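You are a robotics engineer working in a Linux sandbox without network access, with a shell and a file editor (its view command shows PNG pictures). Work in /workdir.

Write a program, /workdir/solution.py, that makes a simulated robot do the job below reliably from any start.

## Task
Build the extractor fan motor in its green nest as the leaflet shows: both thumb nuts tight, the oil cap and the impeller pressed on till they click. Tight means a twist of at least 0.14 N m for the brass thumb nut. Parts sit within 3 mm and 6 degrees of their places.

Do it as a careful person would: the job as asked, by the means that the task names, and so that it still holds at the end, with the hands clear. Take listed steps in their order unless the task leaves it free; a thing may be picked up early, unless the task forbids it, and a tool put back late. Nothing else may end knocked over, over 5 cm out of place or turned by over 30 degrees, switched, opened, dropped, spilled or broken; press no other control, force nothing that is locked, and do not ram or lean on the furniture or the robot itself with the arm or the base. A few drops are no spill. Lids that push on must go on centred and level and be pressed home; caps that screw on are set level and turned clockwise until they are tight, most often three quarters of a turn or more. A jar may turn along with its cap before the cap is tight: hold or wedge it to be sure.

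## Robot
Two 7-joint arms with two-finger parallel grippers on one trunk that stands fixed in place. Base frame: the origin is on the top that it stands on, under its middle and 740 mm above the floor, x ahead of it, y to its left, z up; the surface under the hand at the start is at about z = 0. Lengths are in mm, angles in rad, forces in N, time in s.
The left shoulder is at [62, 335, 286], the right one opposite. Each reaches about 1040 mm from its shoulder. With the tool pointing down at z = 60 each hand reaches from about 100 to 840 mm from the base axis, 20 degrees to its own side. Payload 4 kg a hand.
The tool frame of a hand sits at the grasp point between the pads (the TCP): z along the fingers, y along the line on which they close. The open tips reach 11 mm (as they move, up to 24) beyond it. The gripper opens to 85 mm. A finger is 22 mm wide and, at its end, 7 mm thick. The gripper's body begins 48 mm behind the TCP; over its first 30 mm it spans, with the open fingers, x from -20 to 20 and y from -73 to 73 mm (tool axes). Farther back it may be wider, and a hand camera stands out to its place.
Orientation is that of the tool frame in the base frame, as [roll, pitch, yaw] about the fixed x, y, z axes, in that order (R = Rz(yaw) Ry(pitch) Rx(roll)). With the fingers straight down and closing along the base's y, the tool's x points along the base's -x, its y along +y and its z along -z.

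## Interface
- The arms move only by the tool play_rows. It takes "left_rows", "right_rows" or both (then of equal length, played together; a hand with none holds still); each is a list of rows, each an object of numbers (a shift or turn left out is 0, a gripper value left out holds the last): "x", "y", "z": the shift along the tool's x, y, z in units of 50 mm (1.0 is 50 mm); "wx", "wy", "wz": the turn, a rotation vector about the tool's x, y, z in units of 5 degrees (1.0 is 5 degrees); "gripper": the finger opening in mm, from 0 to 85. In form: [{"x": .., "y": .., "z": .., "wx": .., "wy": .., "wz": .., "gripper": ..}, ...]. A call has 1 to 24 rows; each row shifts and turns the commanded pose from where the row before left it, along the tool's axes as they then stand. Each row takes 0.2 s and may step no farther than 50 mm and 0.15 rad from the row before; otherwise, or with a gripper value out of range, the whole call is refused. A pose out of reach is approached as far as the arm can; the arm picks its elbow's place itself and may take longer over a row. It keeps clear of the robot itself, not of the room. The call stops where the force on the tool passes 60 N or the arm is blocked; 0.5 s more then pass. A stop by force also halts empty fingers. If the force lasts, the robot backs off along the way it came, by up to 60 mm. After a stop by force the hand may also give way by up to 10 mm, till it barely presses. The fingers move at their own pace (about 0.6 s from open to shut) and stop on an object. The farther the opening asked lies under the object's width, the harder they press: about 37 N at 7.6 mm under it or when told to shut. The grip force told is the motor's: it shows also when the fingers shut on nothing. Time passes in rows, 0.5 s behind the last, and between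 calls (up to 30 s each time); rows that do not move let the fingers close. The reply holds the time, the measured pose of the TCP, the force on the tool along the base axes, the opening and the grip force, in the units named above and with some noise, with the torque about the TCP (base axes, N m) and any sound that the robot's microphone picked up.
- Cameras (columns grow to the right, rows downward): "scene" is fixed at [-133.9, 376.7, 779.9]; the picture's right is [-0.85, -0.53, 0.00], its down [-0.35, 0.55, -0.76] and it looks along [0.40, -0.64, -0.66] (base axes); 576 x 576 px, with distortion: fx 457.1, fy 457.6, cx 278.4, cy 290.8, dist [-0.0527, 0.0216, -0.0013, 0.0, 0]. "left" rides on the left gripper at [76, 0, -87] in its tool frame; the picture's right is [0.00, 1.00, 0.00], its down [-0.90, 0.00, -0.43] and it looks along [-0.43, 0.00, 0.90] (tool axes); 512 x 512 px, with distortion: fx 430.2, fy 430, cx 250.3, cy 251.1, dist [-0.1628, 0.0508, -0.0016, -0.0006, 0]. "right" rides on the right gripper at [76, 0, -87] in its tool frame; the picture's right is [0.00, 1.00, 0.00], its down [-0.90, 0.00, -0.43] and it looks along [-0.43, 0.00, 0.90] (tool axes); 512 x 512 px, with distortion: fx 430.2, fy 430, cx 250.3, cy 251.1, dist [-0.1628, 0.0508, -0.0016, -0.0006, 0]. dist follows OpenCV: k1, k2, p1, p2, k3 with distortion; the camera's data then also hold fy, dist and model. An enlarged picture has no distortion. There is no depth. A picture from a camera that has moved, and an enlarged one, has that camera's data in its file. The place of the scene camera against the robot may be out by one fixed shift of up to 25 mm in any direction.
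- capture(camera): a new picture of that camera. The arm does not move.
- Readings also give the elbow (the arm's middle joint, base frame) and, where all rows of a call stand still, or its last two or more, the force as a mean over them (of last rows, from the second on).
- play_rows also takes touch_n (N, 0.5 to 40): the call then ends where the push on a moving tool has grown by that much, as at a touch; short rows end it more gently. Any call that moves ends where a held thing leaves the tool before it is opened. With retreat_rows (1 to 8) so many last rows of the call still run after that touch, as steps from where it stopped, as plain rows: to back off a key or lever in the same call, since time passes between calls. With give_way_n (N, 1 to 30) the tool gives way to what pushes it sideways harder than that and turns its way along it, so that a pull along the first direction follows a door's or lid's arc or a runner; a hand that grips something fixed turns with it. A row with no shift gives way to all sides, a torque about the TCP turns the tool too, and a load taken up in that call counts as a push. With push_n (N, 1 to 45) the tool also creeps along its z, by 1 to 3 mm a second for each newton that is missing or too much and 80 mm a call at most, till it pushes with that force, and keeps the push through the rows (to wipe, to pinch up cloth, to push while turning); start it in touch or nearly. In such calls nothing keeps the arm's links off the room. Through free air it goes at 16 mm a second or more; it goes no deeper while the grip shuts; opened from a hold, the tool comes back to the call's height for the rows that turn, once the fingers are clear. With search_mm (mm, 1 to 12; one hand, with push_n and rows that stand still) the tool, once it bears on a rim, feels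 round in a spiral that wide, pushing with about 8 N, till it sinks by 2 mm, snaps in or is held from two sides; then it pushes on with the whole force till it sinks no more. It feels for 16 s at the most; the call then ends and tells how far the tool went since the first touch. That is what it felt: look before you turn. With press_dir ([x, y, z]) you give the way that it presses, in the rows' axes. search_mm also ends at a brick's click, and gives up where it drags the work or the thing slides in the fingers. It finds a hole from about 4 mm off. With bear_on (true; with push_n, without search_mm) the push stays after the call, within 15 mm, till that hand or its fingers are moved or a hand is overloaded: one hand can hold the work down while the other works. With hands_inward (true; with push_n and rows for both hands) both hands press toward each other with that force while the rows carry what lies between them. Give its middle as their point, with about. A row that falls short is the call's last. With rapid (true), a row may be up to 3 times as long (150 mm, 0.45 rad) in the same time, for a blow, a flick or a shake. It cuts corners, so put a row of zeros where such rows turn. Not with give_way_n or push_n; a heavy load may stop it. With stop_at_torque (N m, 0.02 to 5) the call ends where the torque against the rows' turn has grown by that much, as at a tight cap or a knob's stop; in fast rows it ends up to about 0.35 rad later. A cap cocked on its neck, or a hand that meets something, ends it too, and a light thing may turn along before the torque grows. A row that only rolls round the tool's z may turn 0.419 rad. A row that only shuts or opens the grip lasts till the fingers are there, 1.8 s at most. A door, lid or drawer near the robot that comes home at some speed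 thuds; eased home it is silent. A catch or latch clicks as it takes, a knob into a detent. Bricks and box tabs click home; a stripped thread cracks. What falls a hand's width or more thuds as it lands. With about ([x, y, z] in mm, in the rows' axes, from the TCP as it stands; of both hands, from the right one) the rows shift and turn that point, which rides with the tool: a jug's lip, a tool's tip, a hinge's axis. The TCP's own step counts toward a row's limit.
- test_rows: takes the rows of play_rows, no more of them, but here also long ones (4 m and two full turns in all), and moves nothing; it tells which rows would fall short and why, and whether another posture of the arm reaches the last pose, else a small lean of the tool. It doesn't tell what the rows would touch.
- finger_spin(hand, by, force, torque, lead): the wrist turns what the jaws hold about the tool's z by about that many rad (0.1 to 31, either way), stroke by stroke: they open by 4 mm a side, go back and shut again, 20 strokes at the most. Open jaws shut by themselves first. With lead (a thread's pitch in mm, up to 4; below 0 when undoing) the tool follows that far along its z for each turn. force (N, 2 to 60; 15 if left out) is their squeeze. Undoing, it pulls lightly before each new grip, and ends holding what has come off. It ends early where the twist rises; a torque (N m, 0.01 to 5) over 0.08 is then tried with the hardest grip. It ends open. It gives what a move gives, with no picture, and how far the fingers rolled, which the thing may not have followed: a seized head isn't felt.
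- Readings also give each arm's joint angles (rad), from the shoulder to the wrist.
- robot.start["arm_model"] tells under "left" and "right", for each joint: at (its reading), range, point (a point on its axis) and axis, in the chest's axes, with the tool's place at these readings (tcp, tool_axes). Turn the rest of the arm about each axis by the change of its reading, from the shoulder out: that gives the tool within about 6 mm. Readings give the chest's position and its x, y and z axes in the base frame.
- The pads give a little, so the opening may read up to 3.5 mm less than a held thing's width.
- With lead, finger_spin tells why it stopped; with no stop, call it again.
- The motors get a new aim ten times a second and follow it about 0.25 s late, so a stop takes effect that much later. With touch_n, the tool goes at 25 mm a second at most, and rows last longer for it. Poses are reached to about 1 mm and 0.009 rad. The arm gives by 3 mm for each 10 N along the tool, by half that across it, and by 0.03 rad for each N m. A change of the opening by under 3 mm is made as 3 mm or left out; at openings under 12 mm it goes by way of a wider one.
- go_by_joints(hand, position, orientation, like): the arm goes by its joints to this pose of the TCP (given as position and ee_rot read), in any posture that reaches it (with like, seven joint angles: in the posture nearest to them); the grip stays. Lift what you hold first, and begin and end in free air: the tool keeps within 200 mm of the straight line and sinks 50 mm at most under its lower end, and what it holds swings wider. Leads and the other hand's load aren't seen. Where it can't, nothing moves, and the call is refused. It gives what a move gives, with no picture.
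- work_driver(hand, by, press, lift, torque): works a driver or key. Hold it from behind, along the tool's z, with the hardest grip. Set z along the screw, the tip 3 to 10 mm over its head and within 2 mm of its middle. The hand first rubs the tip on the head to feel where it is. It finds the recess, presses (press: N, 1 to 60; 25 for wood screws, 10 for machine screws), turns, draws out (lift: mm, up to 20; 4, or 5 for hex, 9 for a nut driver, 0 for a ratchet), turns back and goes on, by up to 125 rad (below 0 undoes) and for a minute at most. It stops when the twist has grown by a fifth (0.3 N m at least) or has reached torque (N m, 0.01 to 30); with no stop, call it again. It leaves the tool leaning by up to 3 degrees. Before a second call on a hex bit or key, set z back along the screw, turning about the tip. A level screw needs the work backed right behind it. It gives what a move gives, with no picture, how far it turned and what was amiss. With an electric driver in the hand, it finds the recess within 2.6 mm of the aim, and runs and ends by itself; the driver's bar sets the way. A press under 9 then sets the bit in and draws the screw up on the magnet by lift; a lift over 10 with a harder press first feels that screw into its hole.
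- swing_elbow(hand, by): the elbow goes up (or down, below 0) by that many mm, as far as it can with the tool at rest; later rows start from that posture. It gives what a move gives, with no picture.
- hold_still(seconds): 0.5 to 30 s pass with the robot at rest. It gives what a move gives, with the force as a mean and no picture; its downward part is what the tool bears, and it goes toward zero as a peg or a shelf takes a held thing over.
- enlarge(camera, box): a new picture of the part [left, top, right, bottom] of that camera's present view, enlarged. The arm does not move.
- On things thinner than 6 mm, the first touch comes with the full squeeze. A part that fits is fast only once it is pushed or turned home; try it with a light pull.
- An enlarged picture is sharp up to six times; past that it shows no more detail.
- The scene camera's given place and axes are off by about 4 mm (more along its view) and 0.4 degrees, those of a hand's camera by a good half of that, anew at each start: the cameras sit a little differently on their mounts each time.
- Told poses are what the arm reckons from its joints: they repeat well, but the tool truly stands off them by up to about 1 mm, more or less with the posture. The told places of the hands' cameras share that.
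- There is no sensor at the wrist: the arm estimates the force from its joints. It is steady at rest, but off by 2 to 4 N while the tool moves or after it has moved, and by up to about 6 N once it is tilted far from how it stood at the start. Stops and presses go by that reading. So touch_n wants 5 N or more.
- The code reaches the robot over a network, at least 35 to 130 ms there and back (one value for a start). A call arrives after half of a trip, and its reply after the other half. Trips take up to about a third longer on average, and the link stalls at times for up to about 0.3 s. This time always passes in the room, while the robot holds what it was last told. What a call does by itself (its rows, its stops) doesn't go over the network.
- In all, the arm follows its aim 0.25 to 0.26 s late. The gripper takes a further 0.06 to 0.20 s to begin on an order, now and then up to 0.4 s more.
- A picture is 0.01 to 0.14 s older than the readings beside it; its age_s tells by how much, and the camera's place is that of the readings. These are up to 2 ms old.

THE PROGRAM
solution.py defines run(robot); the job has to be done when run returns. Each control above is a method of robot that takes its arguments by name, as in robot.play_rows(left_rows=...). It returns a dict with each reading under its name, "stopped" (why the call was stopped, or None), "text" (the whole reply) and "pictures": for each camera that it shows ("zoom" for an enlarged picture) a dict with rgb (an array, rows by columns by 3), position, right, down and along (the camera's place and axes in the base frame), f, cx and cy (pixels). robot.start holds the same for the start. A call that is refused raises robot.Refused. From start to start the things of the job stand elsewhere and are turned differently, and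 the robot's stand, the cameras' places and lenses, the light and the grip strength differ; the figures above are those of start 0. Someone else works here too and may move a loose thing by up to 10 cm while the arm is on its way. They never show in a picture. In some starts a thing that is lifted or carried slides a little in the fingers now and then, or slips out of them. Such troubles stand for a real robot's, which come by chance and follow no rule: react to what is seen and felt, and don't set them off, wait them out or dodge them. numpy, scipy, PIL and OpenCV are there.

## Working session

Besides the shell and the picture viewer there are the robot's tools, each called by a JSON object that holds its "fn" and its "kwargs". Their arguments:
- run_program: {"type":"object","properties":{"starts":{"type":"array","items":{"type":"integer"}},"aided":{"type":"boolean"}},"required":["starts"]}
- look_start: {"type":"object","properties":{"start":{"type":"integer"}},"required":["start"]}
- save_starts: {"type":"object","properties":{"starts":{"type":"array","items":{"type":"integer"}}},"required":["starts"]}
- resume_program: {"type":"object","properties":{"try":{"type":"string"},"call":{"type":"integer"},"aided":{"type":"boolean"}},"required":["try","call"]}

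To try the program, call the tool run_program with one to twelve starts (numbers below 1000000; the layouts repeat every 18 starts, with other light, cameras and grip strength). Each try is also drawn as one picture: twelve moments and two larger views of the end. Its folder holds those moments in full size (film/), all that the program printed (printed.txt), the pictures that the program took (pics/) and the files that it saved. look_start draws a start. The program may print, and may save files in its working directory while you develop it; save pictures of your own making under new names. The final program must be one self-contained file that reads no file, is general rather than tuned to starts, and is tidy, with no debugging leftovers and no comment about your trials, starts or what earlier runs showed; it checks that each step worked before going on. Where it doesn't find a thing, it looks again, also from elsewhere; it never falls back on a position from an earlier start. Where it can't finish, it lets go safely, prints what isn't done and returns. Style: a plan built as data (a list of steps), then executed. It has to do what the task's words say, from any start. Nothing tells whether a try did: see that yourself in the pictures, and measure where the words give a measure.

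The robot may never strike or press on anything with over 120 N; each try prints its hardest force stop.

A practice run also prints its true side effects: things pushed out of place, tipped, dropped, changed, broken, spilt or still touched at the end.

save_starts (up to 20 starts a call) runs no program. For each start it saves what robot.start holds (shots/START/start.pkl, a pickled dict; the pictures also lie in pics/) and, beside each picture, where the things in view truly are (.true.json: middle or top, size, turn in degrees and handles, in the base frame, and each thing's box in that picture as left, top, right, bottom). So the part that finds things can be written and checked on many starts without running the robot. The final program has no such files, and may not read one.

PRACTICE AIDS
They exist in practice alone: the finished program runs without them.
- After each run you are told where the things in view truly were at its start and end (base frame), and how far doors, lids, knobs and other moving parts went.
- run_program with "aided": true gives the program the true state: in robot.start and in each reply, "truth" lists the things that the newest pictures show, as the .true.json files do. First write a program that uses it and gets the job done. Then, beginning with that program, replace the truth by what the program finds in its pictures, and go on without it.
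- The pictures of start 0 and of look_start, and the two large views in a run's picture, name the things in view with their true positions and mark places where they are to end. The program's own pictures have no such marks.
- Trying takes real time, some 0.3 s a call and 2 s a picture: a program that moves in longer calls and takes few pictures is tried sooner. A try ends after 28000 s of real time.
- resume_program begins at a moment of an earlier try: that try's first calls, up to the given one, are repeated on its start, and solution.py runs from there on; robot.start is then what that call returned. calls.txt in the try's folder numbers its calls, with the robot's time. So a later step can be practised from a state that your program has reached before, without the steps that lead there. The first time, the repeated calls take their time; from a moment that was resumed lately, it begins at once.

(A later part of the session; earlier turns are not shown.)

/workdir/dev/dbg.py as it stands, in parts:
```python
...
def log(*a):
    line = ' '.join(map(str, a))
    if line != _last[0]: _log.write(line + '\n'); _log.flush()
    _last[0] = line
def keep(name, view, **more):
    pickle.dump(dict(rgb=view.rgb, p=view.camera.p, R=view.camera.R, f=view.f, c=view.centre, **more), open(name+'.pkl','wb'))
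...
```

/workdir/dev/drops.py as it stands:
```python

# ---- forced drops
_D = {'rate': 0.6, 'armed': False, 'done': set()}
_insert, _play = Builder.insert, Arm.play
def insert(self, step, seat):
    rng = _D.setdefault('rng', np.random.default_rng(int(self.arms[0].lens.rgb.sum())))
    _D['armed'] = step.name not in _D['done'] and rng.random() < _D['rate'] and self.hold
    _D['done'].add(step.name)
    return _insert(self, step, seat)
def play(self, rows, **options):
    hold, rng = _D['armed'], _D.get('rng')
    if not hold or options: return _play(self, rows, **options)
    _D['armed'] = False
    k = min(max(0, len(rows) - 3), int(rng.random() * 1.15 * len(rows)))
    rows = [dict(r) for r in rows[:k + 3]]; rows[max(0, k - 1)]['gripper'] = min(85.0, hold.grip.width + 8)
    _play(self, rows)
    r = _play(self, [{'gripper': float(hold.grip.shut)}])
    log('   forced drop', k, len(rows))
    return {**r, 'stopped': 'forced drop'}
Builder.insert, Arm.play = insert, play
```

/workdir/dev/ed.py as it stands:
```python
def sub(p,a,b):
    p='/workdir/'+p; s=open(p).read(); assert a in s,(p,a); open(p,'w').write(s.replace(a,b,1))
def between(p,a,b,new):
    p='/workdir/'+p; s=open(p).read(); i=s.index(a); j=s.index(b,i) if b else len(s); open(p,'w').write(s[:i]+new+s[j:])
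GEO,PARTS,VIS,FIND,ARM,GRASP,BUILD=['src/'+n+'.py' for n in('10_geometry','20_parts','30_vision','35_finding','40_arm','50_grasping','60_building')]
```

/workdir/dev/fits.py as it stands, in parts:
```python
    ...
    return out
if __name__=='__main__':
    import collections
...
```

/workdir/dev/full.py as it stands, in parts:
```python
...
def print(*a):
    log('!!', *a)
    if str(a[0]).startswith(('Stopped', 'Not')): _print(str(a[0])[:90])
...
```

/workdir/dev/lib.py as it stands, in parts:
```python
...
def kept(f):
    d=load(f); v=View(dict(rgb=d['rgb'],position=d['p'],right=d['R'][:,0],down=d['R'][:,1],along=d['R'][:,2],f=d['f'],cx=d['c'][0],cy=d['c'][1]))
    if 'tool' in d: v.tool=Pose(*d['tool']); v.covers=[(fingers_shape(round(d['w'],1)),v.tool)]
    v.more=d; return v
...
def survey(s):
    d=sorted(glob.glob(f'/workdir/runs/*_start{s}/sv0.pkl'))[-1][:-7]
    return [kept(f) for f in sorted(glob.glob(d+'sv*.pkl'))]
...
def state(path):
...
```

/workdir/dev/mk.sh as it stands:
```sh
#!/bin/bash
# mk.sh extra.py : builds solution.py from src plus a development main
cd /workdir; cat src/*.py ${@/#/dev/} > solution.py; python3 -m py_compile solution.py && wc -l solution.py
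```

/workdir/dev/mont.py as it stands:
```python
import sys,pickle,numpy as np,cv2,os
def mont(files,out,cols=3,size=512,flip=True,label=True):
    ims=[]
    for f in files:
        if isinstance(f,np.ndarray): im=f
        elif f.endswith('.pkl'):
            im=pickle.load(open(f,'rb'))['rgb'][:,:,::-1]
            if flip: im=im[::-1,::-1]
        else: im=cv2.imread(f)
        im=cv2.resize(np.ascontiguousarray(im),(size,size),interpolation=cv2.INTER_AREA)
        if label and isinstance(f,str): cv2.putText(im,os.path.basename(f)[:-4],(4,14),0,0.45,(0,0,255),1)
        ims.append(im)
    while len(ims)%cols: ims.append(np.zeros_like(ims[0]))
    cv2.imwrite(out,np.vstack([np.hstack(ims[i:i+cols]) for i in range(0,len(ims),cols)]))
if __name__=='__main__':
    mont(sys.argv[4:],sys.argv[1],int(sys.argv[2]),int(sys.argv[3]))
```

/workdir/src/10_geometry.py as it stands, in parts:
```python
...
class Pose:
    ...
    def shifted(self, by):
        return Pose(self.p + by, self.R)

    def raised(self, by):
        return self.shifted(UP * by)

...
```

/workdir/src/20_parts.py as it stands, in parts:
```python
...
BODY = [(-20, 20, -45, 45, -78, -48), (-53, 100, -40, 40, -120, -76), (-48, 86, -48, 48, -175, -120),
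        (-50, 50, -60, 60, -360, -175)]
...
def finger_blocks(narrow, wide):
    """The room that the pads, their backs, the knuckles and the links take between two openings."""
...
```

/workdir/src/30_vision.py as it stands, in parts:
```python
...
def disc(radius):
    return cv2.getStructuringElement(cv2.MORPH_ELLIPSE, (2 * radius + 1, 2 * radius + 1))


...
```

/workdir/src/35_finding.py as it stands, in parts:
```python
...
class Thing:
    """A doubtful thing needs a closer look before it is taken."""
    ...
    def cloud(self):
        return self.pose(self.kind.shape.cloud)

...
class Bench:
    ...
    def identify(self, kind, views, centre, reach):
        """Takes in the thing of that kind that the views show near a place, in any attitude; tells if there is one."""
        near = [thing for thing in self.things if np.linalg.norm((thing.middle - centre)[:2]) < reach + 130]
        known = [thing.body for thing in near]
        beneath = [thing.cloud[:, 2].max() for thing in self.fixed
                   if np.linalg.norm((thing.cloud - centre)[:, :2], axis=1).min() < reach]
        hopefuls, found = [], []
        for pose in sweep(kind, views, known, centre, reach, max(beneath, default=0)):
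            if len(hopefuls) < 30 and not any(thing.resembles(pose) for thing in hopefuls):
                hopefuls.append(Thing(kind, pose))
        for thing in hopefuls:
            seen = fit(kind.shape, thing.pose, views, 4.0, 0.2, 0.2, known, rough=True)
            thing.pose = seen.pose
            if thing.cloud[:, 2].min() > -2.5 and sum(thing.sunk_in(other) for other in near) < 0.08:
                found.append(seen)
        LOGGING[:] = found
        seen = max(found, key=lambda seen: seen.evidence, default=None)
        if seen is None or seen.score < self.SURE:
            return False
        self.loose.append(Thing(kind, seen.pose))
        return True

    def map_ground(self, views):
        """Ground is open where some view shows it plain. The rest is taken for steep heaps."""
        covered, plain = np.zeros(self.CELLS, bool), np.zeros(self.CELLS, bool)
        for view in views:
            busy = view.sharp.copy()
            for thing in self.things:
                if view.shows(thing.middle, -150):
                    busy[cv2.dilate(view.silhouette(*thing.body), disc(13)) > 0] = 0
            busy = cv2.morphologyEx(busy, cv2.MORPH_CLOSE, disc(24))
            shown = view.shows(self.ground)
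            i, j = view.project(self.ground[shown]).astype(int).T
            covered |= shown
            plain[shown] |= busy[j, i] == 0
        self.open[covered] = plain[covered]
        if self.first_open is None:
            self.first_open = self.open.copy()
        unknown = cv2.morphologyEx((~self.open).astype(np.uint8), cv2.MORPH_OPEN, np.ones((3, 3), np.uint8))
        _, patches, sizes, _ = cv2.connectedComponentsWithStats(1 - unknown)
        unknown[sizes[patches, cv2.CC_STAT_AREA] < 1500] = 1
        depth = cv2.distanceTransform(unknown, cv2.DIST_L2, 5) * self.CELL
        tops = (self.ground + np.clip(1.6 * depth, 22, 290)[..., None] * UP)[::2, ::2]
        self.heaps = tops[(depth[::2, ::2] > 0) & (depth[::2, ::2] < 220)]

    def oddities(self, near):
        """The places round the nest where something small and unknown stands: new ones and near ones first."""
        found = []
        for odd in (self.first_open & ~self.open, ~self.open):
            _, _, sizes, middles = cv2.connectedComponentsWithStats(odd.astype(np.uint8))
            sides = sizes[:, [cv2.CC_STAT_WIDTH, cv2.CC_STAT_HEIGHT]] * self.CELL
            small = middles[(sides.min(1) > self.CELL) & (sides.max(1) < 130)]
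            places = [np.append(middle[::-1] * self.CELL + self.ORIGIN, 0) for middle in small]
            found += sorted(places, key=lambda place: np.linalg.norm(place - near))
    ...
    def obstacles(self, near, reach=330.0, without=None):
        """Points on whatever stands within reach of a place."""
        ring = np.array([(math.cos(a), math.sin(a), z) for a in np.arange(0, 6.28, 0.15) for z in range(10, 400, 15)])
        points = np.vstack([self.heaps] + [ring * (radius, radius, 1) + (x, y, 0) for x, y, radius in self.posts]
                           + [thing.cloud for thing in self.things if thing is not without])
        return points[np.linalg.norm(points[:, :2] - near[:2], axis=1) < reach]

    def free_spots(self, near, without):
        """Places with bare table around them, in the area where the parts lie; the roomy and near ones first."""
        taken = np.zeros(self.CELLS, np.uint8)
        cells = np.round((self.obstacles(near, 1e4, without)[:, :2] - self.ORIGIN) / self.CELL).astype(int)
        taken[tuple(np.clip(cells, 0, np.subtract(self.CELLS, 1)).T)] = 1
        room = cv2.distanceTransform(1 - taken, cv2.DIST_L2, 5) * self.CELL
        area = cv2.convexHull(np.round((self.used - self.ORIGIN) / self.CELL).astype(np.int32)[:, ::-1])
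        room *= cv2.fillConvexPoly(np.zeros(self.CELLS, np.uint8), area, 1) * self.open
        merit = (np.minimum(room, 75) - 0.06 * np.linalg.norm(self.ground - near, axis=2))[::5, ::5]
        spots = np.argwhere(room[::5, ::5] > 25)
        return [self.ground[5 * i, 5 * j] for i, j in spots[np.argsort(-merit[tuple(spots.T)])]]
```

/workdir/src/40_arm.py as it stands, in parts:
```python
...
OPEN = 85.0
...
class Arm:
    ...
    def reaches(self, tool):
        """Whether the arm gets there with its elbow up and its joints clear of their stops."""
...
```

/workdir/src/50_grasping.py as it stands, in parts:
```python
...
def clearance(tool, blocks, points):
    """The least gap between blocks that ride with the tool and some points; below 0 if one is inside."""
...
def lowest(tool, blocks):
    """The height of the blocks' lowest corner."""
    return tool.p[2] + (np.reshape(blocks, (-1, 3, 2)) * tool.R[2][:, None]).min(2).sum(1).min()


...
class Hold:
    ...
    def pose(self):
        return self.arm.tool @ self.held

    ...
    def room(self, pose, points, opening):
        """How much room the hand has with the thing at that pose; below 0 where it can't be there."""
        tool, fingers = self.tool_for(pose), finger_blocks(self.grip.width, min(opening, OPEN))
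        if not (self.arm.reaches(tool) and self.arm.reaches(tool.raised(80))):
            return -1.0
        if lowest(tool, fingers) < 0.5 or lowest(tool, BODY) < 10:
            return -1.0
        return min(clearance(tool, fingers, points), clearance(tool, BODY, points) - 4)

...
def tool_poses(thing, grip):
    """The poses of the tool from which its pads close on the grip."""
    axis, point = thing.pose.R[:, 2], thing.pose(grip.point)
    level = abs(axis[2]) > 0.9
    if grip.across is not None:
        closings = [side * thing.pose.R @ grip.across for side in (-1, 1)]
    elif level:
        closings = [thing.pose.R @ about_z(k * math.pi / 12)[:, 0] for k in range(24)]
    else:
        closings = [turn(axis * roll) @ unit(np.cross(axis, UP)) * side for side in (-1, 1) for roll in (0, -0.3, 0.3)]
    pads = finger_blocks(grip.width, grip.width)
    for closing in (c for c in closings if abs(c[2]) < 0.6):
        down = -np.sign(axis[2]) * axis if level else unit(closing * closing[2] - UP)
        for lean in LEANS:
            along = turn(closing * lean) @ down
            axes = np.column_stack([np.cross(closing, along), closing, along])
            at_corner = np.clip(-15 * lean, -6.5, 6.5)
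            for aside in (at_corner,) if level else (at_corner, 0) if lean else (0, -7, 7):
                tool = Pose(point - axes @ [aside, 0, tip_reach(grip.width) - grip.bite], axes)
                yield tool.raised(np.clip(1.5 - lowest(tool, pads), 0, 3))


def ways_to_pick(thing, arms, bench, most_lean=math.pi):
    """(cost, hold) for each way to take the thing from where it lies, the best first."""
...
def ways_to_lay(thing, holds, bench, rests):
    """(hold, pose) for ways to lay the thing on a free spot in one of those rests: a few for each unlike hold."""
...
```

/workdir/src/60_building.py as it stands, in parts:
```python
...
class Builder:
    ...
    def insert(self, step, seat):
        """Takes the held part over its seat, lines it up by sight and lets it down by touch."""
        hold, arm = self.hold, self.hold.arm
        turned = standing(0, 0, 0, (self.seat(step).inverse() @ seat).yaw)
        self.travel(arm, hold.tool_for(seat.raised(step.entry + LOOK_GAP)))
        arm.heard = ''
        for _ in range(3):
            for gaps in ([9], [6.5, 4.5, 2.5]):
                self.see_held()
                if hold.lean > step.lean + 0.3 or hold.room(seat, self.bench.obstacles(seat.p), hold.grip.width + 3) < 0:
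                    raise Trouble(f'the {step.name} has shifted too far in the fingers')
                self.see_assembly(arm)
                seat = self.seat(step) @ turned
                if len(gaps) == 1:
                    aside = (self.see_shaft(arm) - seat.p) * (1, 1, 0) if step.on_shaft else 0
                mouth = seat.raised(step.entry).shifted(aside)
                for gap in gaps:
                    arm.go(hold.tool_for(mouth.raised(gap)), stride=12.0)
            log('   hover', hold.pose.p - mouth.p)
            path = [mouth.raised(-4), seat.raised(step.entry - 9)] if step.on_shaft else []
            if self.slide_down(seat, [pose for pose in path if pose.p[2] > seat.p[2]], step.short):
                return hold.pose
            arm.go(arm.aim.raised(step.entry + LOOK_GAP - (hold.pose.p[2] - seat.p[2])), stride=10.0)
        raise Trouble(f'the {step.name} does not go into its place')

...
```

{"fn": "run_program", "kwargs": {"starts": [5,21,46], "aided": true}}

```text
start 5: the program ran to its end; ended at 1395 s after 616 calls; force stops 0; side effects: none; picture: runs/032_start5/film.png
truly, at the start (base frame, mm): studded bracket middle [277.0, -209.0, 36.0], turned 66.0 degrees; bronze bush middle [485.0, -297.0, 9.0], turned 93.0 degrees; stator core middle [201.0, -428.0, 8.0], turned -131.0 degrees; field coil middle [355.0, -246.0, 17.0], turned 9.0 degrees; small cage rotor middle [340.0, -510.0, 48.0], turned -70.0 degrees; shaft spacer middle [417.0, -277.0, 5.0], turned -59.0 degrees; bridge bracket middle [332.0, -569.0, 14.0], turned 10.0 degrees; bronze bush middle [286.0, -350.0, 9.0], turned -16.0 degrees; felt oil ring middle [189.0, -577.0, 4.0], turned -129.0 degrees; brass thumb nut middle [465.0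, -482.0, 10.0], turned -21.0 degrees; brass thumb nut middle [100.0, -572.0, 10.0], turned 144.0 degrees; oil cap middle [107.0, -470.0, 10.0], turned 80.0 degrees; impeller middle [513.0, -495.0, 12.0], turned -91.0 degrees; domed wire guard middle [405.0, -23.0, 30.0], turned -90.0 degrees; push-on retainer middle [250.0, -6.0, 8.0], turned -90.0 degrees; centre cap middle [250.0, -80.0, 10.0], turned -90.0 degrees
truly, at the end (base frame, mm): studded bracket middle [314.0, -264.0, 35.0], turned 32.0 degrees; bronze bush middle [485.0, -297.0, 9.0], turned 93.0 degrees; stator core middle [201.0, -428.0, 8.0], turned -131.0 degrees; field coil middle [352.0, -251.0, 17.0], turned 21.0 degrees; small cage rotor middle [340.0, -510.0, 48.0], turned -70.0 degrees; shaft spacer middle [417.0, -277.0, 5.0], turned -59.0 degrees; bridge bracket middle [332.0, -569.0, 14.0], turned 10.0 degrees; bronze bush middle [286.0, -350.0, 9.0], turned -16.0 degrees; felt oil ring middle [189.0, -577.0, 4.0], turned -129.0 degrees; brass thumb nut middle [465.0, -482.0, 10.0], turned -21.0 degrees; brass thumb nut middle [100.0, -572.0, 10.0], turned 144.0 degrees; oil cap middle [107.0, -470.0, 10.0], turned 80.0 degrees; impeller middle [513.0, -495.0, 12.0], turned -91.0 degrees; push-on retainer middle [250.0, 135.0, 8.0], turned -90.0 degrees; push-on retainer middle [250.0, 88.0, 8.0], turned -90.0 degrees
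Stopped: the studded bracket could not be built in.
Not built in: studded bracket, lower bush, stator core, field coil, rotor, spacer, bridge

start 21: the program ran to its end; ended at 772 s after 447 calls; force stops 0; side effects: none; picture: runs/032_start21/film.png
truly, at the start (base frame, mm): studded bracket middle [148.0, -13.0, 36.0], turned 46.0 degrees; bronze bush middle [271.0, -252.0, 9.0], turned 53.0 degrees; stator core middle [302.0, -47.0, 8.0], turned 164.0 degrees; field coil middle [155.0, -247.0, 17.0], turned 86.0 degrees; small cage rotor middle [541.0, 30.0, 48.0], turned -87.0 degrees; shaft spacer middle [494.0, -208.0, 5.0], turned 98.0 degrees; bridge bracket middle [162.0, -390.0, 14.0], turned -10.0 degrees; bronze bush middle [514.0, -242.0, 9.0], turned 93.0 degrees; felt oil ring middle [411.0, -372.0, 4.0], turned -12.0 degrees; brass thumb nut middle [187.0, -330.0, 10.0], turned -97.0 degrees; brass thumb nut middle [330.0, -267.0, 10.0], turned -113.0 degrees; oil cap middle [363.0, -335.0, 10.0], turned 156.0 degrees; impeller middle [505.0, -324.0, 12.0], turned -149.0 degrees; domed wire guard middle [405.0, 177.0, 30.0], turned -90.0 degrees; centre cap middle [250.0, 120.0, 10.0], turned -90.0 degrees; rotor block middle [520.0, -155.0, 10.0], turned -90.0 degrees
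truly, at the end (base frame, mm): studded bracket middle [375.0, -205.0, 46.0], turned -90.0 degrees; bronze bush middle [421.0, -60.0, 9.0], turned 50.0 degrees; stator core middle [388.0, -206.0, 44.0], turned -90.0 degrees; field coil middle [417.0, -206.0, 46.0], turned -90.0 degrees; small cage rotor middle [376.0, -206.0, 64.0], turned 130.0 degrees; shaft spacer middle [491.0, -210.0, 6.0], turned 123.0 degrees; bridge bracket middle [162.0, -390.0, 14.0], turned -10.0 degrees; bronze bush middle [376.0, -206.0, 22.0], turned -147.0 degrees; felt oil ring middle [411.0, -372.0, 4.0], turned -12.0 degrees; brass thumb nut middle [187.0, -330.0, 10.0], turned -97.0 degrees; brass thumb nut middle [330.0, -267.0, 10.0], turned -113.0 degrees; oil cap middle [363.0, -335.0, 10.0], turned 156.0 degrees; impeller middle [505.0, -324.0, 12.0], turned -149.0 degrees; domed wire guard middle [405.0, 177.0, 30.0], turned -90.0 degrees; push-on retainer middle [250.0, 194.0, 8.0], turned -90.0 degrees; centre cap middle [250.0, 120.0, 10.0], turned -90.0 degrees
Stopped: the spacer could not be built in.
Not built in: spacer, bridge bracket, first thumb nut, second thumb nut, upper bush, felt

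start 46: the program ran to its end; ended at 115 s after 78 calls; force stops 0; side effects: none; picture: runs/032_start46/film.png
truly, at the start (base frame, mm): studded bracket middle [206.0, -378.0, 36.0], turned -143.0 degrees; bronze bush middle [259.0, -567.0, 9.0], turned -14.0 degrees; stator core middle [438.0, -591.0, 8.0], turned 159.0 degrees; field coil middle [416.0, -360.0, 17.0], turned 121.0 degrees; small cage rotor middle [323.0, -365.0, 48.0], turned 5.0 degrees; shaft spacer middle [246.0, -618.0, 5.0], turned 117.0 degrees; bridge bracket middle [45.0, -639.0, 14.0], turned 118.0 degrees; bronze bush middle [210.0, -293.0, 9.0], turned -36.0 degrees; felt oil ring middle [97.0, -547.0, 4.0], turned -23.0 degrees; brass thumb nut middle [511.0, -716.0, 10.0], turned -89.0 degrees; brass thumb nut middle [210.0, -536.0, 10.0], turned 109.0 degrees; oil cap middle [222.0, -714.0, 10.0], turned 141.0 degrees; impeller middle [419.0, -710.0, 12.0], turned -105.0 degrees; cabin fan leaflet middle [679.0, 55.0, 133.0], turned -90.0 degrees; rotor block middle [470.0, -505.0, 10.0], turned -90.0 degrees; small fan motor middle [511.0, -80.0, 60.0], turned -90.0 degrees
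truly, at the end (base frame, mm): studded bracket middle [239.0, -412.0, 6.0], turned -128.0 degrees; bronze bush middle [259.0, -567.0, 9.0], turned -14.0 degrees; stator core middle [438.0, -591.0, 8.0], turned 159.0 degrees; field coil middle [416.0, -360.0, 17.0], turned 121.0 degrees; small cage rotor middle [323.0, -365.0, 48.0], turned 5.0 degrees; shaft spacer middle [246.0, -618.0, 5.0], turned 117.0 degrees; bridge bracket middle [45.0, -639.0, 14.0], turned 118.0 degrees; bronze bush middle [210.0, -293.0, 9.0], turned -36.0 degrees; felt oil ring middle [97.0, -547.0, 4.0], turned -23.0 degrees; brass thumb nut middle [511.0, -716.0, 10.0], turned -89.0 degrees; brass thumb nut middle [210.0, -536.0, 10.0], turned 109.0 degrees; oil cap middle [222.0, -714.0, 10.0], turned 141.0 degrees; impeller middle [419.0, -710.0, 12.0], turned -105.0 degrees; dished wire guard middle [355.0, 283.0, 27.0], turned -90.0 degrees; propeller vane middle [524.0, 255.0, 18.0], turned 0.0 degrees; vane rack middle [513.0, 255.0, 10.0], turned -90.0 degrees
Stopped: the studded bracket could not be built in.
Not built in: studded bracket, lower bush, stator core, field coil, rotor, spacer, bridge
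```

```bash
cd /workdir && for s in 5 21 46; do echo "== $s"; grep -vE '^  fit|gap|hover|checkpoint|grip force' runs/032_start$s/log.txt | cut -c1-210 | head -75; done
```

```text
== 5
prepare  [0s]
  update: new  gone [] missing ['thumb nut']
pick studded bracket at [ 279. -208.   34.] tilt 0 right lean 0 w 13.9 open 25.9 [45s]
insert studded bracket [55s]
   forced drop 3 6
!! studded bracket: the right arm was stopped: forced drop
   hand at [ 346.  -254.4   81.9]
recover studded bracket [56s]
search studded bracket [ 339. -286.   45.] [58s]
  update: new [] gone [] missing ['studded bracket', 'thumb nut']
inspect studded bracket [ 307. -251.    0.] [65s]
  id01 True [([327.0, -257.0, 36.0], 30, 0.66), ([327.0, -257.0, 36.0], 30, 0.65)] true [([325.0, -259.0, 35.0], 30, 43.0)] 9s
   truth {('bridge bracket', 332.0, -569.0, 14.0, 0), ('studded bracket', 325.0, -259.0, 35.0, 30)}
drag studded bracket at [ 327. -257.   36.] tilt 30 [84s]
inspect studded bracket [ 300. -257.   36.] [94s]
  id02 True [([317.0, -262.0, 36.0], 30, 0.63), ([317.0, -262.0, 36.0], 30, 0.63)] true [([315.0, -263.0, 35.0], 30, 32.0)] 9s
drag studded bracket at [ 317. -262.   36.] tilt 30 [113s]
inspect studded bracket [ 292. -251.   36.] [122s]
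  id03 True [([316.0, -263.0, 36.0], 32, 0.63), ([316.0, -263.0, 36.0], 32, 0.63)] true [([314.0, -264.0, 35.0], 32, 32.0)] 8s
drag studded bracket at [ 316. -263.   36.] tilt 32 [140s]
inspect studded bracket [ 297. -244.   36.] [150s]
  id04 True [([316.0, -263.0, 36.0], 32, 0.61), ([316.0, -263.0, 36.0], 32, 0.61)] true [([314.0, -264.0, 35.0], 32, 32.0)] 8s
drag studded bracket at [ 316. -263.   36.] tilt 32 [168s]
inspect studded bracket [ 297. -244.   36.] [177s]
  id05 True [([316.0, -263.0, 36.0], 32, 0.64), ([316.0, -263.0, 36.0], 32, 0.64)] true [([314.0, -264.0, 35.0], 32, 32.0)] 8s
drag studded bracket at [ 316. -263.   36.] tilt 32 [196s]
inspect studded bracket [ 297. -244.   36.] [205s]
  id06 True [([316.0, -263.0, 36.0], 32, 0.65), ([316.0, -263.0, 36.0], 32, 0.64)] true [([314.0, -264.0, 35.0], 32, 32.0)] 9s
drag studded bracket at [ 316. -263.   36.] tilt 32 [225s]
!! studded bracket: the studded bracket will not lie so that it can be taken
   hand at [ 302.2 -260.   117.2]
recover studded bracket [235s]
inspect studded bracket [ 297. -244.   36.] [237s]
  id07 True [([316.0, -263.0, 36.0], 32, 0.62), ([316.0, -263.0, 36.0], 32, 0.62)] true [([314.0, -264.0, 35.0], 32, 32.0)] 10s
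drag studded bracket at [ 316. -263.   36.] tilt 32 [257s]
inspect studded bracket [ 297. -244.   35.] [268s]
  id08 True [([316.0, -263.0, 36.0], 32, 0.61), ([316.0, -263.0, 36.0], 32, 0.61)] true [([314.0, -264.0, 35.0], 32, 32.0)] 9s
drag studded bracket at [ 316. -263.   36.] tilt 32 [286s]
inspect studded bracket [ 297. -244.   36.] [296s]
  id09 True [([316.0, -263.0, 36.0], 32, 0.61), ([316.0, -263.0, 36.0], 32, 0.61)] true [([314.0, -264.0, 35.0], 32, 32.0)] 8s
drag studded bracket at [ 316. -263.   36.] tilt 32 [314s]
inspect studded bracket [ 297. -244.   36.] [324s]
  id10 True [([316.0, -263.0, 36.0], 32, 0.62), ([316.0, -263.0, 36.0], 32, 0.62)] true [([314.0, -264.0, 35.0], 32, 32.0)] 8s
drag studded bracket at [ 316. -263.   36.] tilt 32 [341s]
inspect studded bracket [ 297. -244.   36.] [350s]
  id11 True [([316.0, -263.0, 36.0], 32, 0.65), ([316.0, -263.0, 36.0], 32, 0.65)] true [([314.0, -264.0, 35.0], 32, 32.0)] 7s
drag studded bracket at [ 316. -263.   36.] tilt 32 [366s]
inspect studded bracket [ 297. -244.   36.] [376s]
  id12 True [([316.0, -263.0, 36.0], 32, 0.63), ([316.0, -263.0, 36.0], 32, 0.63)] true [([314.0, -264.0, 35.0], 32, 32.0)] 8s
drag studded bracket at [ 316. -263.   36.] tilt 32 [393s]
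!! studded bracket: the studded bracket will not lie so that it can be taken
   hand at [ 302.1 -260.6  108.3]
recover studded bracket [403s]
inspect studded bracket [ 297. -244.   36.] [405s]
  id13 True [([316.0, -263.0, 36.0], 32, 0.64), ([316.0, -263.0, 36.0], 32, 0.64)] true [([314.0, -264.0, 35.0], 32, 32.0)] 8s
drag studded bracket at [ 316. -263.   36.] tilt 32 [422s]
inspect studded bracket [ 297. -244.   36.] [431s]
  id14 True [([316.0, -262.0, 36.0], 32, 0.63), ([316.0, -262.0, 36.0], 32, 0.63)] true [([314.0, -264.0, 35.0], 32, 32.0)] 8s
drag studded bracket at [ 316. -262.   36.] tilt 32 [448s]
inspect studded bracket [ 297. -244.   36.] [458s]
  id15 True [([316.0, -263.0, 36.0], 32, 0.62), ([316.0, -263.0, 36.0], 32, 0.62)] true [([314.0, -264.0, 35.0], 32, 32.0)] 8s
drag studded bracket at [ 316. -263.   36.] tilt 32 [475s]
inspect studded bracket [ 297. -244.   36.] [484s]
  id16 True [([316.0, -263.0, 37.0], 32, 0.59), ([316.0, -263.0, 37.0], 32, 0.6)] true [([314.0, -264.0, 35.0], 32, 32.0)] 8s
drag studded bracket at [ 316. -263.   37.] tilt 32 [501s]
inspect studded bracket [ 297. -244.   36.] [510s]
  id17 True [([316.0, -263.0, 36.0], 32, 0.62), ([316.0, -263.0, 36.0], 32, 0.61)] true [([314.0, -264.0, 35.0], 32, 32.0)] 7s
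drag studded bracket at [ 316. -263.   36.] tilt 32 [526s]
inspect studded bracket [ 297. -244.   36.] [535s]
  id18 True [([316.0, -263.0, 35.0], 32, 0.61), ([316.0, -263.0, 35.0], 32, 0.61)] true [([314.0, -264.0, 35.0], 32, 32.0)] 7s
drag studded bracket at [ 316. -263.   35.] tilt 32 [551s]
!! studded bracket: the studded bracket will not lie so that it can be taken
   hand at [ 302.1 -260.4  115.1]
recover studded bracket [560s]
inspect studded bracket [ 297. -244.   36.] [562s]
== 21
prepare  [0s]
  update: new  gone [] missing []
pick studded bracket at [148. -13.  35.] tilt 0 right lean 0 w 13.9 open 25.9 [46s]
insert studded bracket [55s]
   forced drop 18 21
!! studded bracket: the right arm was stopped: forced drop
   hand at [ 375.6 -237.2   80.1]
recover studded bracket [59s]
   in place 0.11 [ 0.41 -0.19  3.7 ]
search studded bracket [ 376. -205.   43.] [63s]
  update: new [] gone ['thumb nut'] missing ['studded bracket', 'thumb nut']
inspect studded bracket [ 319. -269.    0.] [71s]
  id01 False [([364.0, -246.0, 19.0], 98, 0.21), ([317.0, -234.0, 49.0], 75, 0.13)] true [] 12s
inspect studded bracket [ 287. -244.    0.] [90s]
  id02 False [([311.0, -221.0, 36.0], 81, 0.14), ([313.0, -233.0, 18.0], 90, 0.12)] true [] 9s
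inspect studded bracket [ 296. -433.    0.] [108s]
  id03 False [([293.0, -478.0, 16.0], 98, 0.24), ([281.0, -421.0, 38.0], 81, 0.22)] true [] 8s
inspect studded bracket [ 376. -205.    0.] [124s]
  id04 True [([407.0, -188.0, 21.0], 98, 0.62), ([407.0, -188.0, 21.0], 97, 0.63)] true [([406.0, -188.0, 20.0], 98, -90.0)] 10s
   truth {('studded bracket', 406.0, -188.0, 20.0, 98), ('bridge bracket', 162.0, -390.0, 14.0, 0)}
pick studded bracket at [ 407. -188.   21.] tilt 98 right lean 72 w 79.8 open 85.0 [146s]
lay_down  [156s]
inspect studded bracket [420. -60.   9.] [163s]
  id05 True [([421.0, -60.0, 7.0], 96, 0.56), ([421.0, -60.0, 7.0], 96, 0.55)] true [([421.0, -60.0, 6.0], 96, -90.0)] 9s
pick studded bracket at [421. -60.   7.] tilt 96 right lean 96 w 13.9 open 25.9 [182s]
lay_down  [191s]
inspect studded bracket [420. -60.   9.] [197s]
  id06 True [([422.0, -59.0, 7.0], 95, 0.59), ([422.0, -59.0, 7.0], 96, 0.59)] true [([422.0, -59.0, 6.0], 96, -67.0)] 9s
pick studded bracket at [422. -59.   7.] tilt 95 right lean 95 w 13.9 open 25.9 [215s]
lay_down  [225s]
inspect studded bracket [420. -60.   9.] [229s]
  id07 True [([423.0, -59.0, 8.0], 95, 0.58), ([423.0, -59.0, 8.0], 96, 0.56)] true [([423.0, -59.0, 6.0], 96, -67.0)] 9s
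pick studded bracket at [423. -59.   8.] tilt 95 right lean 60 w 79.8 open 85.0 [246s]
lay_down  [256s]
inspect studded bracket [480. -20.  43.] [266s]
  id08 True [([481.0, -20.0, 36.0], 0, 0.56), ([481.0, -20.0, 36.0], 0, 0.56)] true [([481.0, -20.0, 36.0], 0, -113.0)] 9s
pick studded bracket at [481. -20.  36.] tilt 0 right lean 0 w 17.9 open 29.9 [282s]
insert studded bracket [292s]
  t=338.0 row 6 (right hand): the force on the tool changed by as much as was asked
confirm studded bracket [304s]
   confirm studded bracket 0.75 [-0.05  0.2   0.26] [0.12 0.06 0.35]
pick bronze bush at [ 271. -252.    8.] tilt 0 right lean 10 w 17.9 open 29.9 [307s]
insert lower bush [312s]
!! lower bush: the lower bush has shifted too far in the fingers
   hand at [ 374.9 -203.7   82.1]
recover lower bush [315s]
lay_down  [318s]
   truth {('bronze bush', 420.0, -61.0, 37.0, 0), ('bronze bush', 514.0, -242.0, 9.0, 0), ('bronze bush', 375.0, -203.0, 164.0, 1)}
pick bronze bush at [ 514. -242.    9.] tilt 0 right lean 0 w 17.9 open 29.9 [327s]
insert lower bush [333s]
  t=390.9 row 7 (right hand): the force on the tool changed by as much as was asked
confirm lower bush [347s]
   confirm lower bush 0.9 [ 0.4   0.29 -0.31] [-0.03 -0.16 -0.01]
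pick stator core at [302. -46.   8.] tilt 0 right lean 0 w 40 open 52 [350s]
insert stator core [355s]
  t=418.9 row 21 (right hand): the force on the tool changed by as much as was asked
confirm stator core [372s]
   confirm stator core 0.76 [ 0.   -0.18  0.16] [ 0.05  0.09 -0.2 ]
pick field coil at [ 155. -247.   16.] tilt 0 right lean 35 w 40.1 open 52.1 [375s]
lay_down  [381s]
  t=439.1 row 4 (right hand): the force on the tool changed by as much as was asked
pick field coil at [ 260. -120.   17.] tilt 0 left lean 0 w 40.1 open 52.1 [387s]
insert field coil [396s]
   forced drop 11 14
!! field coil: the left arm was stopped: forced drop
   hand at [ 371.8 -187.9  142.2]
recover field coil [400s]
search field coil [ 372. -188.   96.] [402s]
  update: new [('field coil', [258.0, -206.0, 18.0], 0)] gone [] missing ['thumb nut']
inspect field coil [ 258. -206.   18.] [411s]
  id09 True [([257.0, -206.0, 18.0], 0, 0.62), ([257.0, -206.0, 18.0], 0, 0.62)] true [([257.0, -206.0, 17.0], 0, 159.0)] 11s
   truth {('field coil', 257.0, -206.0, 17.0, 0)}
pick field coil at [ 257. -206.   18.] tilt 0 left lean 0 w 40.1 open 52.1 [428s]
insert field coil [440s]
  t=531.8 row 9 (left hand): the force on the tool changed by as much as was asked
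== 46
prepare  [0s]
  update: new  gone [] missing []
pick studded bracket at [ 203. -378.   37.] tilt 0 right lean 18 w 13.9 open 19.9 [43s]
insert studded bracket [53s]
   forced drop 4 7
!! studded bracket: the right arm was stopped: forced drop
   hand at [ 265.  -410.7  157.6]
recover studded bracket [54s]
search studded bracket [ 247. -437.  119.] [56s]
  update: new [] gone [] missing ['studded bracket']
inspect studded bracket [ 226. -399.    0.] [63s]
  id01 True [([237.0, -412.0, 9.0], 97, 0.52), ([236.0, -412.0, 9.0], 96, 0.53)] true [([239.0, -412.0, 6.0], 96, -128.0)] 8s
   truth {('studded bracket', 239.0, -412.0, 6.0, 96), ('bridge bracket', 45.0, -639.0, 14.0, 0)}
drag studded bracket at [ 237. -412.    9.] tilt 97 [77s]
!! studded bracket: the hands cannot get at the studded bracket
   hand at [ 284.5 -309.3  389.5]
recover studded bracket [77s]
drag studded bracket at [ 237. -412.    9.] tilt 97 [82s]
!! studded bracket: the hands cannot get at the studded bracket
   hand at [ 284.2 -309.5  391.5]
recover studded bracket [82s]
drag studded bracket at [ 237. -412.    9.] tilt 97 [84s]
!! studded bracket: the hands cannot get at the studded bracket
   hand at [ 284.4 -309.4  393.5]
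recover studded bracket [84s]
drag studded bracket at [ 237. -412.    9.] tilt 97 [86s]
!! studded bracket: the hands cannot get at the studded bracket
   hand at [ 284.4 -309.5  396.1]
recover studded bracket [86s]
drag studded bracket at [ 237. -412.    9.] tilt 97 [88s]
!! studded bracket: the hands cannot get at the studded bracket
   hand at [ 284.1 -309.5  397.9]
recover studded bracket [88s]
drag studded bracket at [ 237. -412.    9.] tilt 97 [91s]
!! studded bracket: the hands cannot get at the studded bracket
   hand at [ 284.2 -309.4  399.3]
recover studded bracket [91s]
drag studded bracket at [ 237. -412.    9.] tilt 97 [93s]
!! studded bracket: the hands cannot get at the studded bracket
!! Stopped: the studded bracket could not be built in.
!! Not built in: studded bracket, lower bush, stator core, field coil, rotor, spacer, bridge bracket, first thumb nut, second thumb nut, upper bush, felt ring, oil cap, impeller.
```

```bash
cd /workdir && grep -vE '^  fit|gap|hover|grip force' runs/032_start21/log.txt | cut -c1-200 | sed -n '84,150p'; python3 - <<'EOF'
import sys; sys.path.insert(0,'/workdir/dev')
from lib import *
ims=[kept(f).rgb[:,:,::-1] for f in ['runs/032_start5/id01_0.pkl','runs/032_start5/id01_1.pkl','runs/032_start46/id01_1.pkl','runs/032_start21/id04_1.pkl']]
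cv2.imwrite('tmp/m.png',np.hstack([cv2.resize(i,(380,380),interpolation=cv2.INTER_AREA) for i in ims]))
EOF
```

```text
   confirm field coil 0.55 [0.52 0.33 0.88] [ 0.25 -0.02 -0.04]
#### checkpoint 314 rotor
pick rotor at [541.  30.  48.] tilt 0 right lean 0 w 6 open 18 [462s]
insert rotor [473s]
   forced drop 18 21
!! rotor: the right arm was stopped: forced drop
#### checkpoint 325 recover rotor
   hand at [ 376.2 -205.8  152.1]
recover rotor [477s]
   in place 0.29 [1.24 1.46 7.46]
search rotor [ 376. -205.   76.] [483s]
  update: new [('thumb nut', [330.0, -267.0, 11.0], 0)] gone [] missing ['rotor']
inspect rotor [ 288. -223.    0.] [489s]
  id10 True [([286.0, -227.0, 14.0], 90, 0.52), ([286.0, -227.0, 14.0], 90, 0.52)] true [([286.0, -227.0, 14.0], 90, 121.0)] 5s
   truth {('small cage rotor', 286.0, -227.0, 14.0, 90)}
drag rotor at [ 286. -227.   14.] tilt 90 [505s]
  t=601.0 row 7 (right hand): the force on the tool changed by as much as was asked
inspect rotor [ 285. -201.   14.] [516s]
  id11 True [([279.0, -188.0, 15.0], 90, 0.53), ([279.0, -188.0, 15.0], 90, 0.53)] true [([279.0, -188.0, 14.0], 90, 115.0)] 5s
pick rotor at [ 279. -188.   15.] tilt 90 right lean 90 w 6 open 18 [529s]
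lay_down  [537s]
  t=638.9 row 4 (right hand): the force on the tool changed by as much as was asked
inspect rotor [ 260. -120.   14.] [544s]
  id12 True [([261.0, -119.0, 15.0], 89, 0.46), ([261.0, -119.0, 15.0], 90, 0.45)] true [([260.0, -119.0, 14.0], 90, -175.0)] 4s
pick rotor at [ 261. -119.   15.] tilt 89 right lean 44 w 6 open 12 [555s]
insert rotor [563s]
  t=685.0 row 17 (right hand): the force on the tool changed by as much as was asked
confirm rotor [581s]
   confirm rotor 0.7 [ 0.45 -0.17  0.21] [-0.09 -0.01  0.  ]
#### checkpoint 404 spacer
pick shaft spacer at [ 494. -208.    5.] tilt 0 right lean 0 w 12 open 24 [583s]
insert spacer [590s]
   forced drop 1 4
!! spacer: the right arm was stopped: forced drop
#### checkpoint 412 recover spacer
   hand at [ 463.6 -205.7  105.4]
recover spacer [592s]
search shaft spacer [ 464. -206.   79.] [594s]
  update: new [] gone [] missing ['shaft spacer']
inspect shaft spacer [ 492. -210.    0.] [599s]
  id13 True [([491.0, -211.0, 6.0], 90, 0.64), ([491.0, -211.0, 6.0], 90, 0.64)] true [([491.0, -210.0, 6.0], 90, 123.0)] 3s
   truth {('shaft spacer', 491.0, -210.0, 6.0, 90)}
drag shaft spacer at [ 491. -211.    6.] tilt 90 [610s]
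!! spacer: the hands cannot get at the shaft spacer
#### checkpoint 427 recover spacer
   hand at [ 410.3 -119.7  346. ]
recover spacer [611s]
drag shaft spacer at [ 491. -211.    6.] tilt 90 [617s]
!! spacer: the hands cannot get at the shaft spacer
#### checkpoint 430 recover spacer
   hand at [ 410.5 -119.7  348.1]
recover spacer [618s]
drag shaft spacer at [ 491. -211.    6.] tilt 90 [623s]
!! spacer: the hands cannot get at the shaft spacer
#### checkpoint 433 recover spacer
   hand at [ 410.5 -119.7  349.3]
recover spacer [624s]
drag shaft spacer at [ 491. -211.    6.] tilt 90 [630s]
!! spacer: the hands cannot get at the shaft spacer
#### checkpoint 436 recover spacer
   hand at [ 410.4 -119.8  351.6]
recover spacer [631s]
drag shaft spacer at [ 491. -211.    6.] tilt 90 [636s]
!! spacer: the hands cannot get at the shaft spacer
#### checkpoint 439 recover spacer
   hand at [ 410.4 -119.8  353.4]
recover spacer [637s]
```

View /workdir/tmp/m.png

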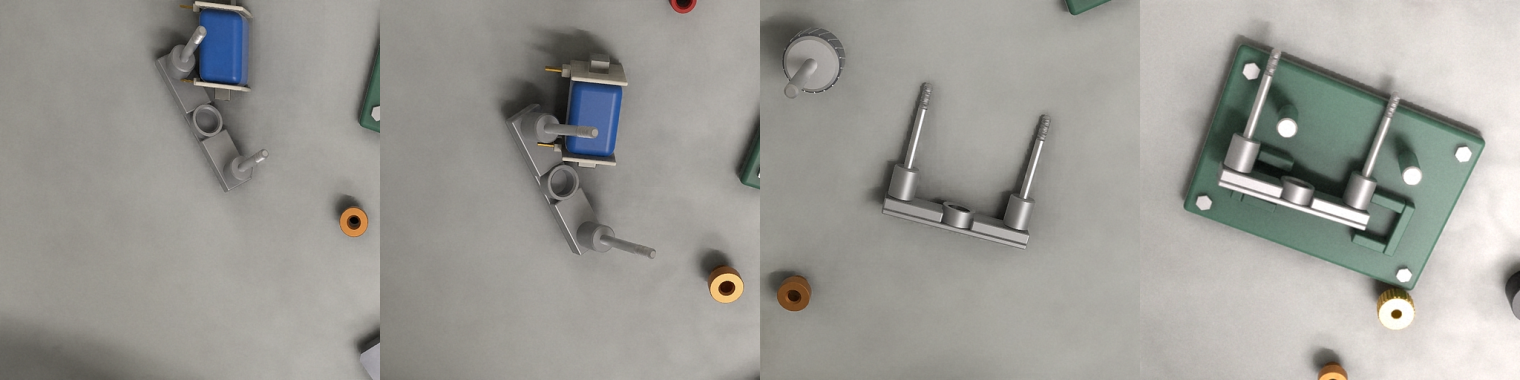

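```bash
cd /workdir/dev && export OMP_NUM_THREADS=1 && ls ../runs/032_start5/state* ../runs/032_start46/state* | tr '\n' ' ' | sed 's/..\/runs\///g'; cat > t33.py <<'EOF'
from lib import *
import collections
def why(b,t):
    B=b.bench; pts=B.obstacles(t.middle,without=t)
    for rank,grip in enumerate(t.kind.grips):
        C=collections.Counter()
        for tool in tool_poses(t,grip):
            own=finger_blocks(grip.width+2,min(grip.width+12,OPEN))+BODY; f=finger_blocks(grip.width,min(grip.width+6,OPEN))
            if not any(a.reaches(tool) and a.reaches(tool.raised(80)) for a in b.arms): C['reach']+=1
            elif clearance(tool,own,t.cloud)<.1: C['own']+=1
            elif lowest(tool,f)<.5 or lowest(tool,BODY)<10: C['table']+=1
            else:
                bad=[x.kind.name for x in B.things if x is not t and min(clearance(tool,f,x.cloud),clearance(tool,BODY,x.cloud)-4)<.8]+['heap']*int(min(clearance(tool,f,B.heaps),clearance(tool,BODY,B.heaps)-4)<.8)
                C[bad[0] if bad else 'ok']+=1
        print('  grip',rank,dict(C))
    holds=[h for _,h in ways_to_pick(t,b.arms,B)]
    print('  picks',len(holds),sorted({(h.arm.side[0],t.kind.grips.index(h.grip),round(math.degrees(h.lean))) for h in holds}),'lays',[(round(f,1),len(list(ways_to_lay(t,holds,B,[f])))) for f in t.kind.rests],'spots',len(B.free_spots(t.middle,t)))
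if __name__=='__main__':
  for f,name in zip(sys.argv[1::2],sys.argv[2::2]):
    b=state('/workdir/runs/'+f); t=[t for t in b.bench.loose if name in t.kind.name and t.pose.tilt>.2][0]; print(f,t.kind.name,t.middle,t.pose.R[:,2],t.cloud[:,2].min()); why(b,t)
EOF
echo; python3 t33.py 032_start21/state430.pkl spacer 032_start46/$(cd ../runs/032_start46; ls state* | sort -V | tail -1) studded 032_start5/$(cd ../runs/032_start5; ls state* | sort -V | tail -1) studded
```

```text
032_start46/state33.pkl 032_start46/state41.pkl 032_start46/state58.pkl 032_start46/state61.pkl 032_start46/state64.pkl 032_start46/state67.pkl 032_start46/state70.pkl 032_start46/state73.pkl 032_start5/state128.pkl 032_start5/state209.pkl 032_start5/state291.pkl 032_start5/state35.pkl 032_start5/state369.pkl 032_start5/state43.pkl 032_start5/state450.pkl 032_start5/state530.pkl 
032_start21/state430.pkl shaft spacer [ 491.14 -210.52    6.22] [0.84 0.54 0.  ] 0.2401947920130718
  grip 0 {'heap': 26, 'studded bracket': 9, 'reach': 57, 'table': 53, 'rotor': 3, 'own': 13, 'field coil': 1}
  grip 1 {'heap': 25, 'field coil': 10, 'table': 16, 'stator core': 1, 'nest': 1, 'impeller': 1}
  picks 0 [] lays [(0, 0), (1.6, 0)] spots 203
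032_start46/state73.pkl studded bracket [ 236.55 -411.61    9.16] [ 0.78 -0.61 -0.12] 2.0021892563605643
  grip 0 {}
  grip 1 {'reach': 114, 'own': 43, 'rotor': 2, 'heap': 2, 'table': 1}
  grip 2 {'reach': 130, 'own': 32}
  grip 3 {'reach': 44, 'heap': 6, 'table': 4}
  picks 0 [] lays [(0, 0), (1.6, 0)] spots 127
032_start5/state530.pkl studded bracket [ 297.14 -243.94   35.88] [ 0.28 -0.45  0.85] 1.1291176368512081
  grip 0 {'own': 34, 'reach': 20}
  grip 1 {'heap': 55, 'own': 62, 'field coil': 9, 'table': 6, 'reach': 27, 'nest': 2, 'ok': 1}
  grip 2 {'reach': 58, 'ok': 36, 'own': 49, 'heap': 12, 'table': 5, 'nest': 2}
  grip 3 {'heap': 14, 'ok': 8, 'own': 22, 'reach': 6, 'table': 4}
  picks 42 [('l', 2, 21), ('l', 2, 22), ('l', 2, 42), ('l', 2, 58), ('l', 3, 32), ('l', 3, 50), ('l', 3, 58), ('r', 1, 14), ('r', 2, 3), ('r', 2, 4), ('r', 2, 5), ('r', 2, 6), ('r', 2, 13), ('r', 2, 14), ('r', 2, 23), ('r', 2, 24), ('r', 2, 67), ('r', 2, 76), ('r', 2, 86), ('r', 3, 50), ('r', 3, 58), ('r', 3, 67), ('r', 3, 77), ('r', 3, 87)] lays [(0, 229), (1.6, 7)] spots 80
```

```bash
cd /workdir/dev && export OMP_NUM_THREADS=1 && cat > x.py <<'EOF'
from ed import *
sub(FIND,"""        self.loose.append(Thing(kind, seen.pose))
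        return True
""","""        self.loose.append(Thing(kind, seen.pose))
        self.open_under(self.loose[-1])
        return True
""")
sub(FIND,'''"""Ground is open where some view shows it plain. The rest is taken for steep heaps."""''','''"""Ground is open where some view shows it plain, or a known thing on it."""''')
sub(FIND,"""            self.first_open = self.open.copy()
        unknown =""",'''            self.first_open = self.open.copy()
        self.pile_heaps()

    def cells_of(self, points):
        """The (column, row) in the map of the ground under each point."""
        return np.round((points[:, :2] - self.ORIGIN) / self.CELL).astype(np.int32)[:, ::-1]

    def open_under(self, thing):
        under = cv2.fillConvexPoly(np.zeros(self.CELLS, np.uint8), cv2.convexHull(self.cells_of(thing.cloud)), 1)
        rim = 12 + 0.3 * thing.cloud[:, 2].max()
        self.open |= cv2.dilate(under, disc(round(rim / self.CELL))) > 0
        self.pile_heaps()

    def pile_heaps(self):
        """Takes the ground that is not open for steep heaps."""
        unknown =''')
sub(FIND,"""        cells = np.round((self.obstacles(near, 1e4, without)[:, :2] - self.ORIGIN) / self.CELL).astype(int)
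""","""        cells = self.cells_of(self.obstacles(near, 1e4, without))[:, ::-1]
""")
sub(FIND,"cv2.convexHull(np.round((self.used - self.ORIGIN) / self.CELL).astype(np.int32)[:, ::-1])","cv2.convexHull(self.cells_of(self.used))")
sub(GRASP,"for aside in (at_corner,) if level else (at_corner, 0) if lean else (0, -7, 7):","for aside in (at_corner,) if level else (0, -4, 4, -7.5, 7.5):")
sub('dev/t33.py',"; why(b,t)","""
    if '5/' in f: t.pose=t.pose.shifted(np.array([315,-263.5,35.5])-t.middle)
    b.bench.open_under(t); t0=time.time(); why(b,t); print(time.time()-t0)""")
EOF
python3 x.py;  python3 t33.py 032_start21/state430.pkl spacer 032_start46/state73.pkl studded 032_start5/state530.pkl studded
```

```text
032_start21/state430.pkl shaft spacer [ 491.14 -210.52    6.22] [0.84 0.54 0.  ] 0.2401947920130718
  grip 0 {'ok': 50, 'studded bracket': 17, 'reach': 143, 'table': 142, 'rotor': 5, 'own': 31, 'field coil': 2}
  grip 1 {'ok': 46, 'field coil': 22, 'table': 56, 'stator core': 2, 'nest': 2, 'impeller': 2}
  picks 128 [('l', 0, 80), ('l', 0, 90), ('l', 0, 100), ('l', 0, 108), ('l', 0, 116), ('l', 1, 90), ('r', 0, 55), ('r', 0, 64), ('r', 0, 72), ('r', 0, 80), ('r', 0, 90), ('r', 0, 100), ('r', 0, 108), ('r', 1, 90)] lays [(0, 12), (1.6, 1008)] spots 207
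9.894372940063477
032_start46/state73.pkl studded bracket [ 236.55 -411.61    9.16] [ 0.78 -0.61 -0.12] 2.0021892563605643
  grip 0 {}
  grip 1 {'reach': 278, 'own': 65, 'rotor': 13, 'ok': 6, 'table': 28}
  grip 2 {'reach': 309, 'own': 51, 'ok': 3, 'table': 27}
  grip 3 {'reach': 106, 'ok': 14, 'table': 10}
  picks 23 [('l', 1, 107), ('l', 1, 115), ('r', 2, 71), ('r', 2, 79), ('r', 3, 62), ('r', 3, 71), ('r', 3, 79)] lays [(0, 0), (1.6, 204)] spots 163
2.1289589405059814
032_start5/state530.pkl studded bracket [ 297.14 -243.94   35.88] [ 0.28 -0.45  0.85] 1.1291176368512081
  grip 0 {'own': 90, 'reach': 40}
  grip 1 {'field coil': 128, 'own': 172, 'ok': 2, 'table': 14, 'reach': 63, 'nest': 11}
  grip 2 {'reach': 123, 'ok': 112, 'own': 133, 'table': 14, 'nest': 8}
  grip 3 {'ok': 38, 'field coil': 12, 'own': 52, 'table': 20, 'reach': 8}
  picks 171 [('l', 2, 22), ('l', 2, 31), ('l', 2, 32), ('l', 2, 42), ('l', 2, 49), ('l', 2, 50), ('l', 2, 57), ('l', 2, 58), ('l', 2, 66), ('l', 2, 67), ('l', 3, 22), ('l', 3, 32), ('l', 3, 42), ('l', 3, 50), ('l', 3, 58), ('r', 1, 14), ('r', 2, 3), ('r', 2, 4), ('r', 2, 5), ('r', 2, 6), ('r', 2, 13), ('r', 2, 14), ('r', 2, 22), ('r', 2, 23), ('r', 2, 24), ('r', 2, 49), ('r', 2, 57), ('r', 2, 66), ('r', 2, 76), ('r', 2, 77), ('r', 2, 86), ('r', 2, 87), ('r', 3, 22), ('r', 3, 32), ('r', 3, 50), ('r', 3, 58), ('r', 3, 67), ('r', 3, 77), ('r', 3, 87)] lays [(0, 885), (1.6, 76)] spots 91
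13.59590744972229
```

```bash
cd /workdir/dev && export OMP_NUM_THREADS=1 && cat > x.py <<'EOF'
from ed import *
sub(GRASP,"""        if not (self.arm.reaches(tool) and self.arm.reaches(tool.raised(80))):
            return -1.0
        if lowest(tool, fingers) < 0.5 or lowest(tool, BODY) < 10:
            return -1.0
""","""        if not (self.arm.reaches(tool) and self.arm.reaches(tool.raised(80))):
            return -math.inf
        if lowest(tool, fingers) < 0.5 or lowest(tool, BODY) < 10:
            return -math.inf
""")
sub(BUILD,"hold.grip.width + 3) < 0:","hold.grip.width + 3) < -1:")
sub('dev/dbg.py',"def keep(name","def keep(name")
EOF
python3 x.py; cd ..; cat > dev/ev2.sh <<'EOF'
#!/bin/bash
# ev2.sh RUN_startN [from] : a short story of one try
grep -vE '^  fit|gap|hover|grip force|checkpoint|hand at|^confirm|^inspect|^recover|changed by as much|^   spin|^screw|^press|^   press|heard: s' /workdir/runs/$1/log.txt | sed -E 's/\.0//g; s/ +/ /g; s/\), \(\[.*\)\] true/) true/; s/^ confirm ([a-z ]*) ([0-9.]+) .*/ OK \1 \2/' | cut -c1-${3:-130} | awk '!s[$0]++' | tail -n +${2:-1}
EOF
chmod +x dev/ev2.sh; dev/mk.sh dbg.py full.py drops.py
```

```text
2138 solution.py
```

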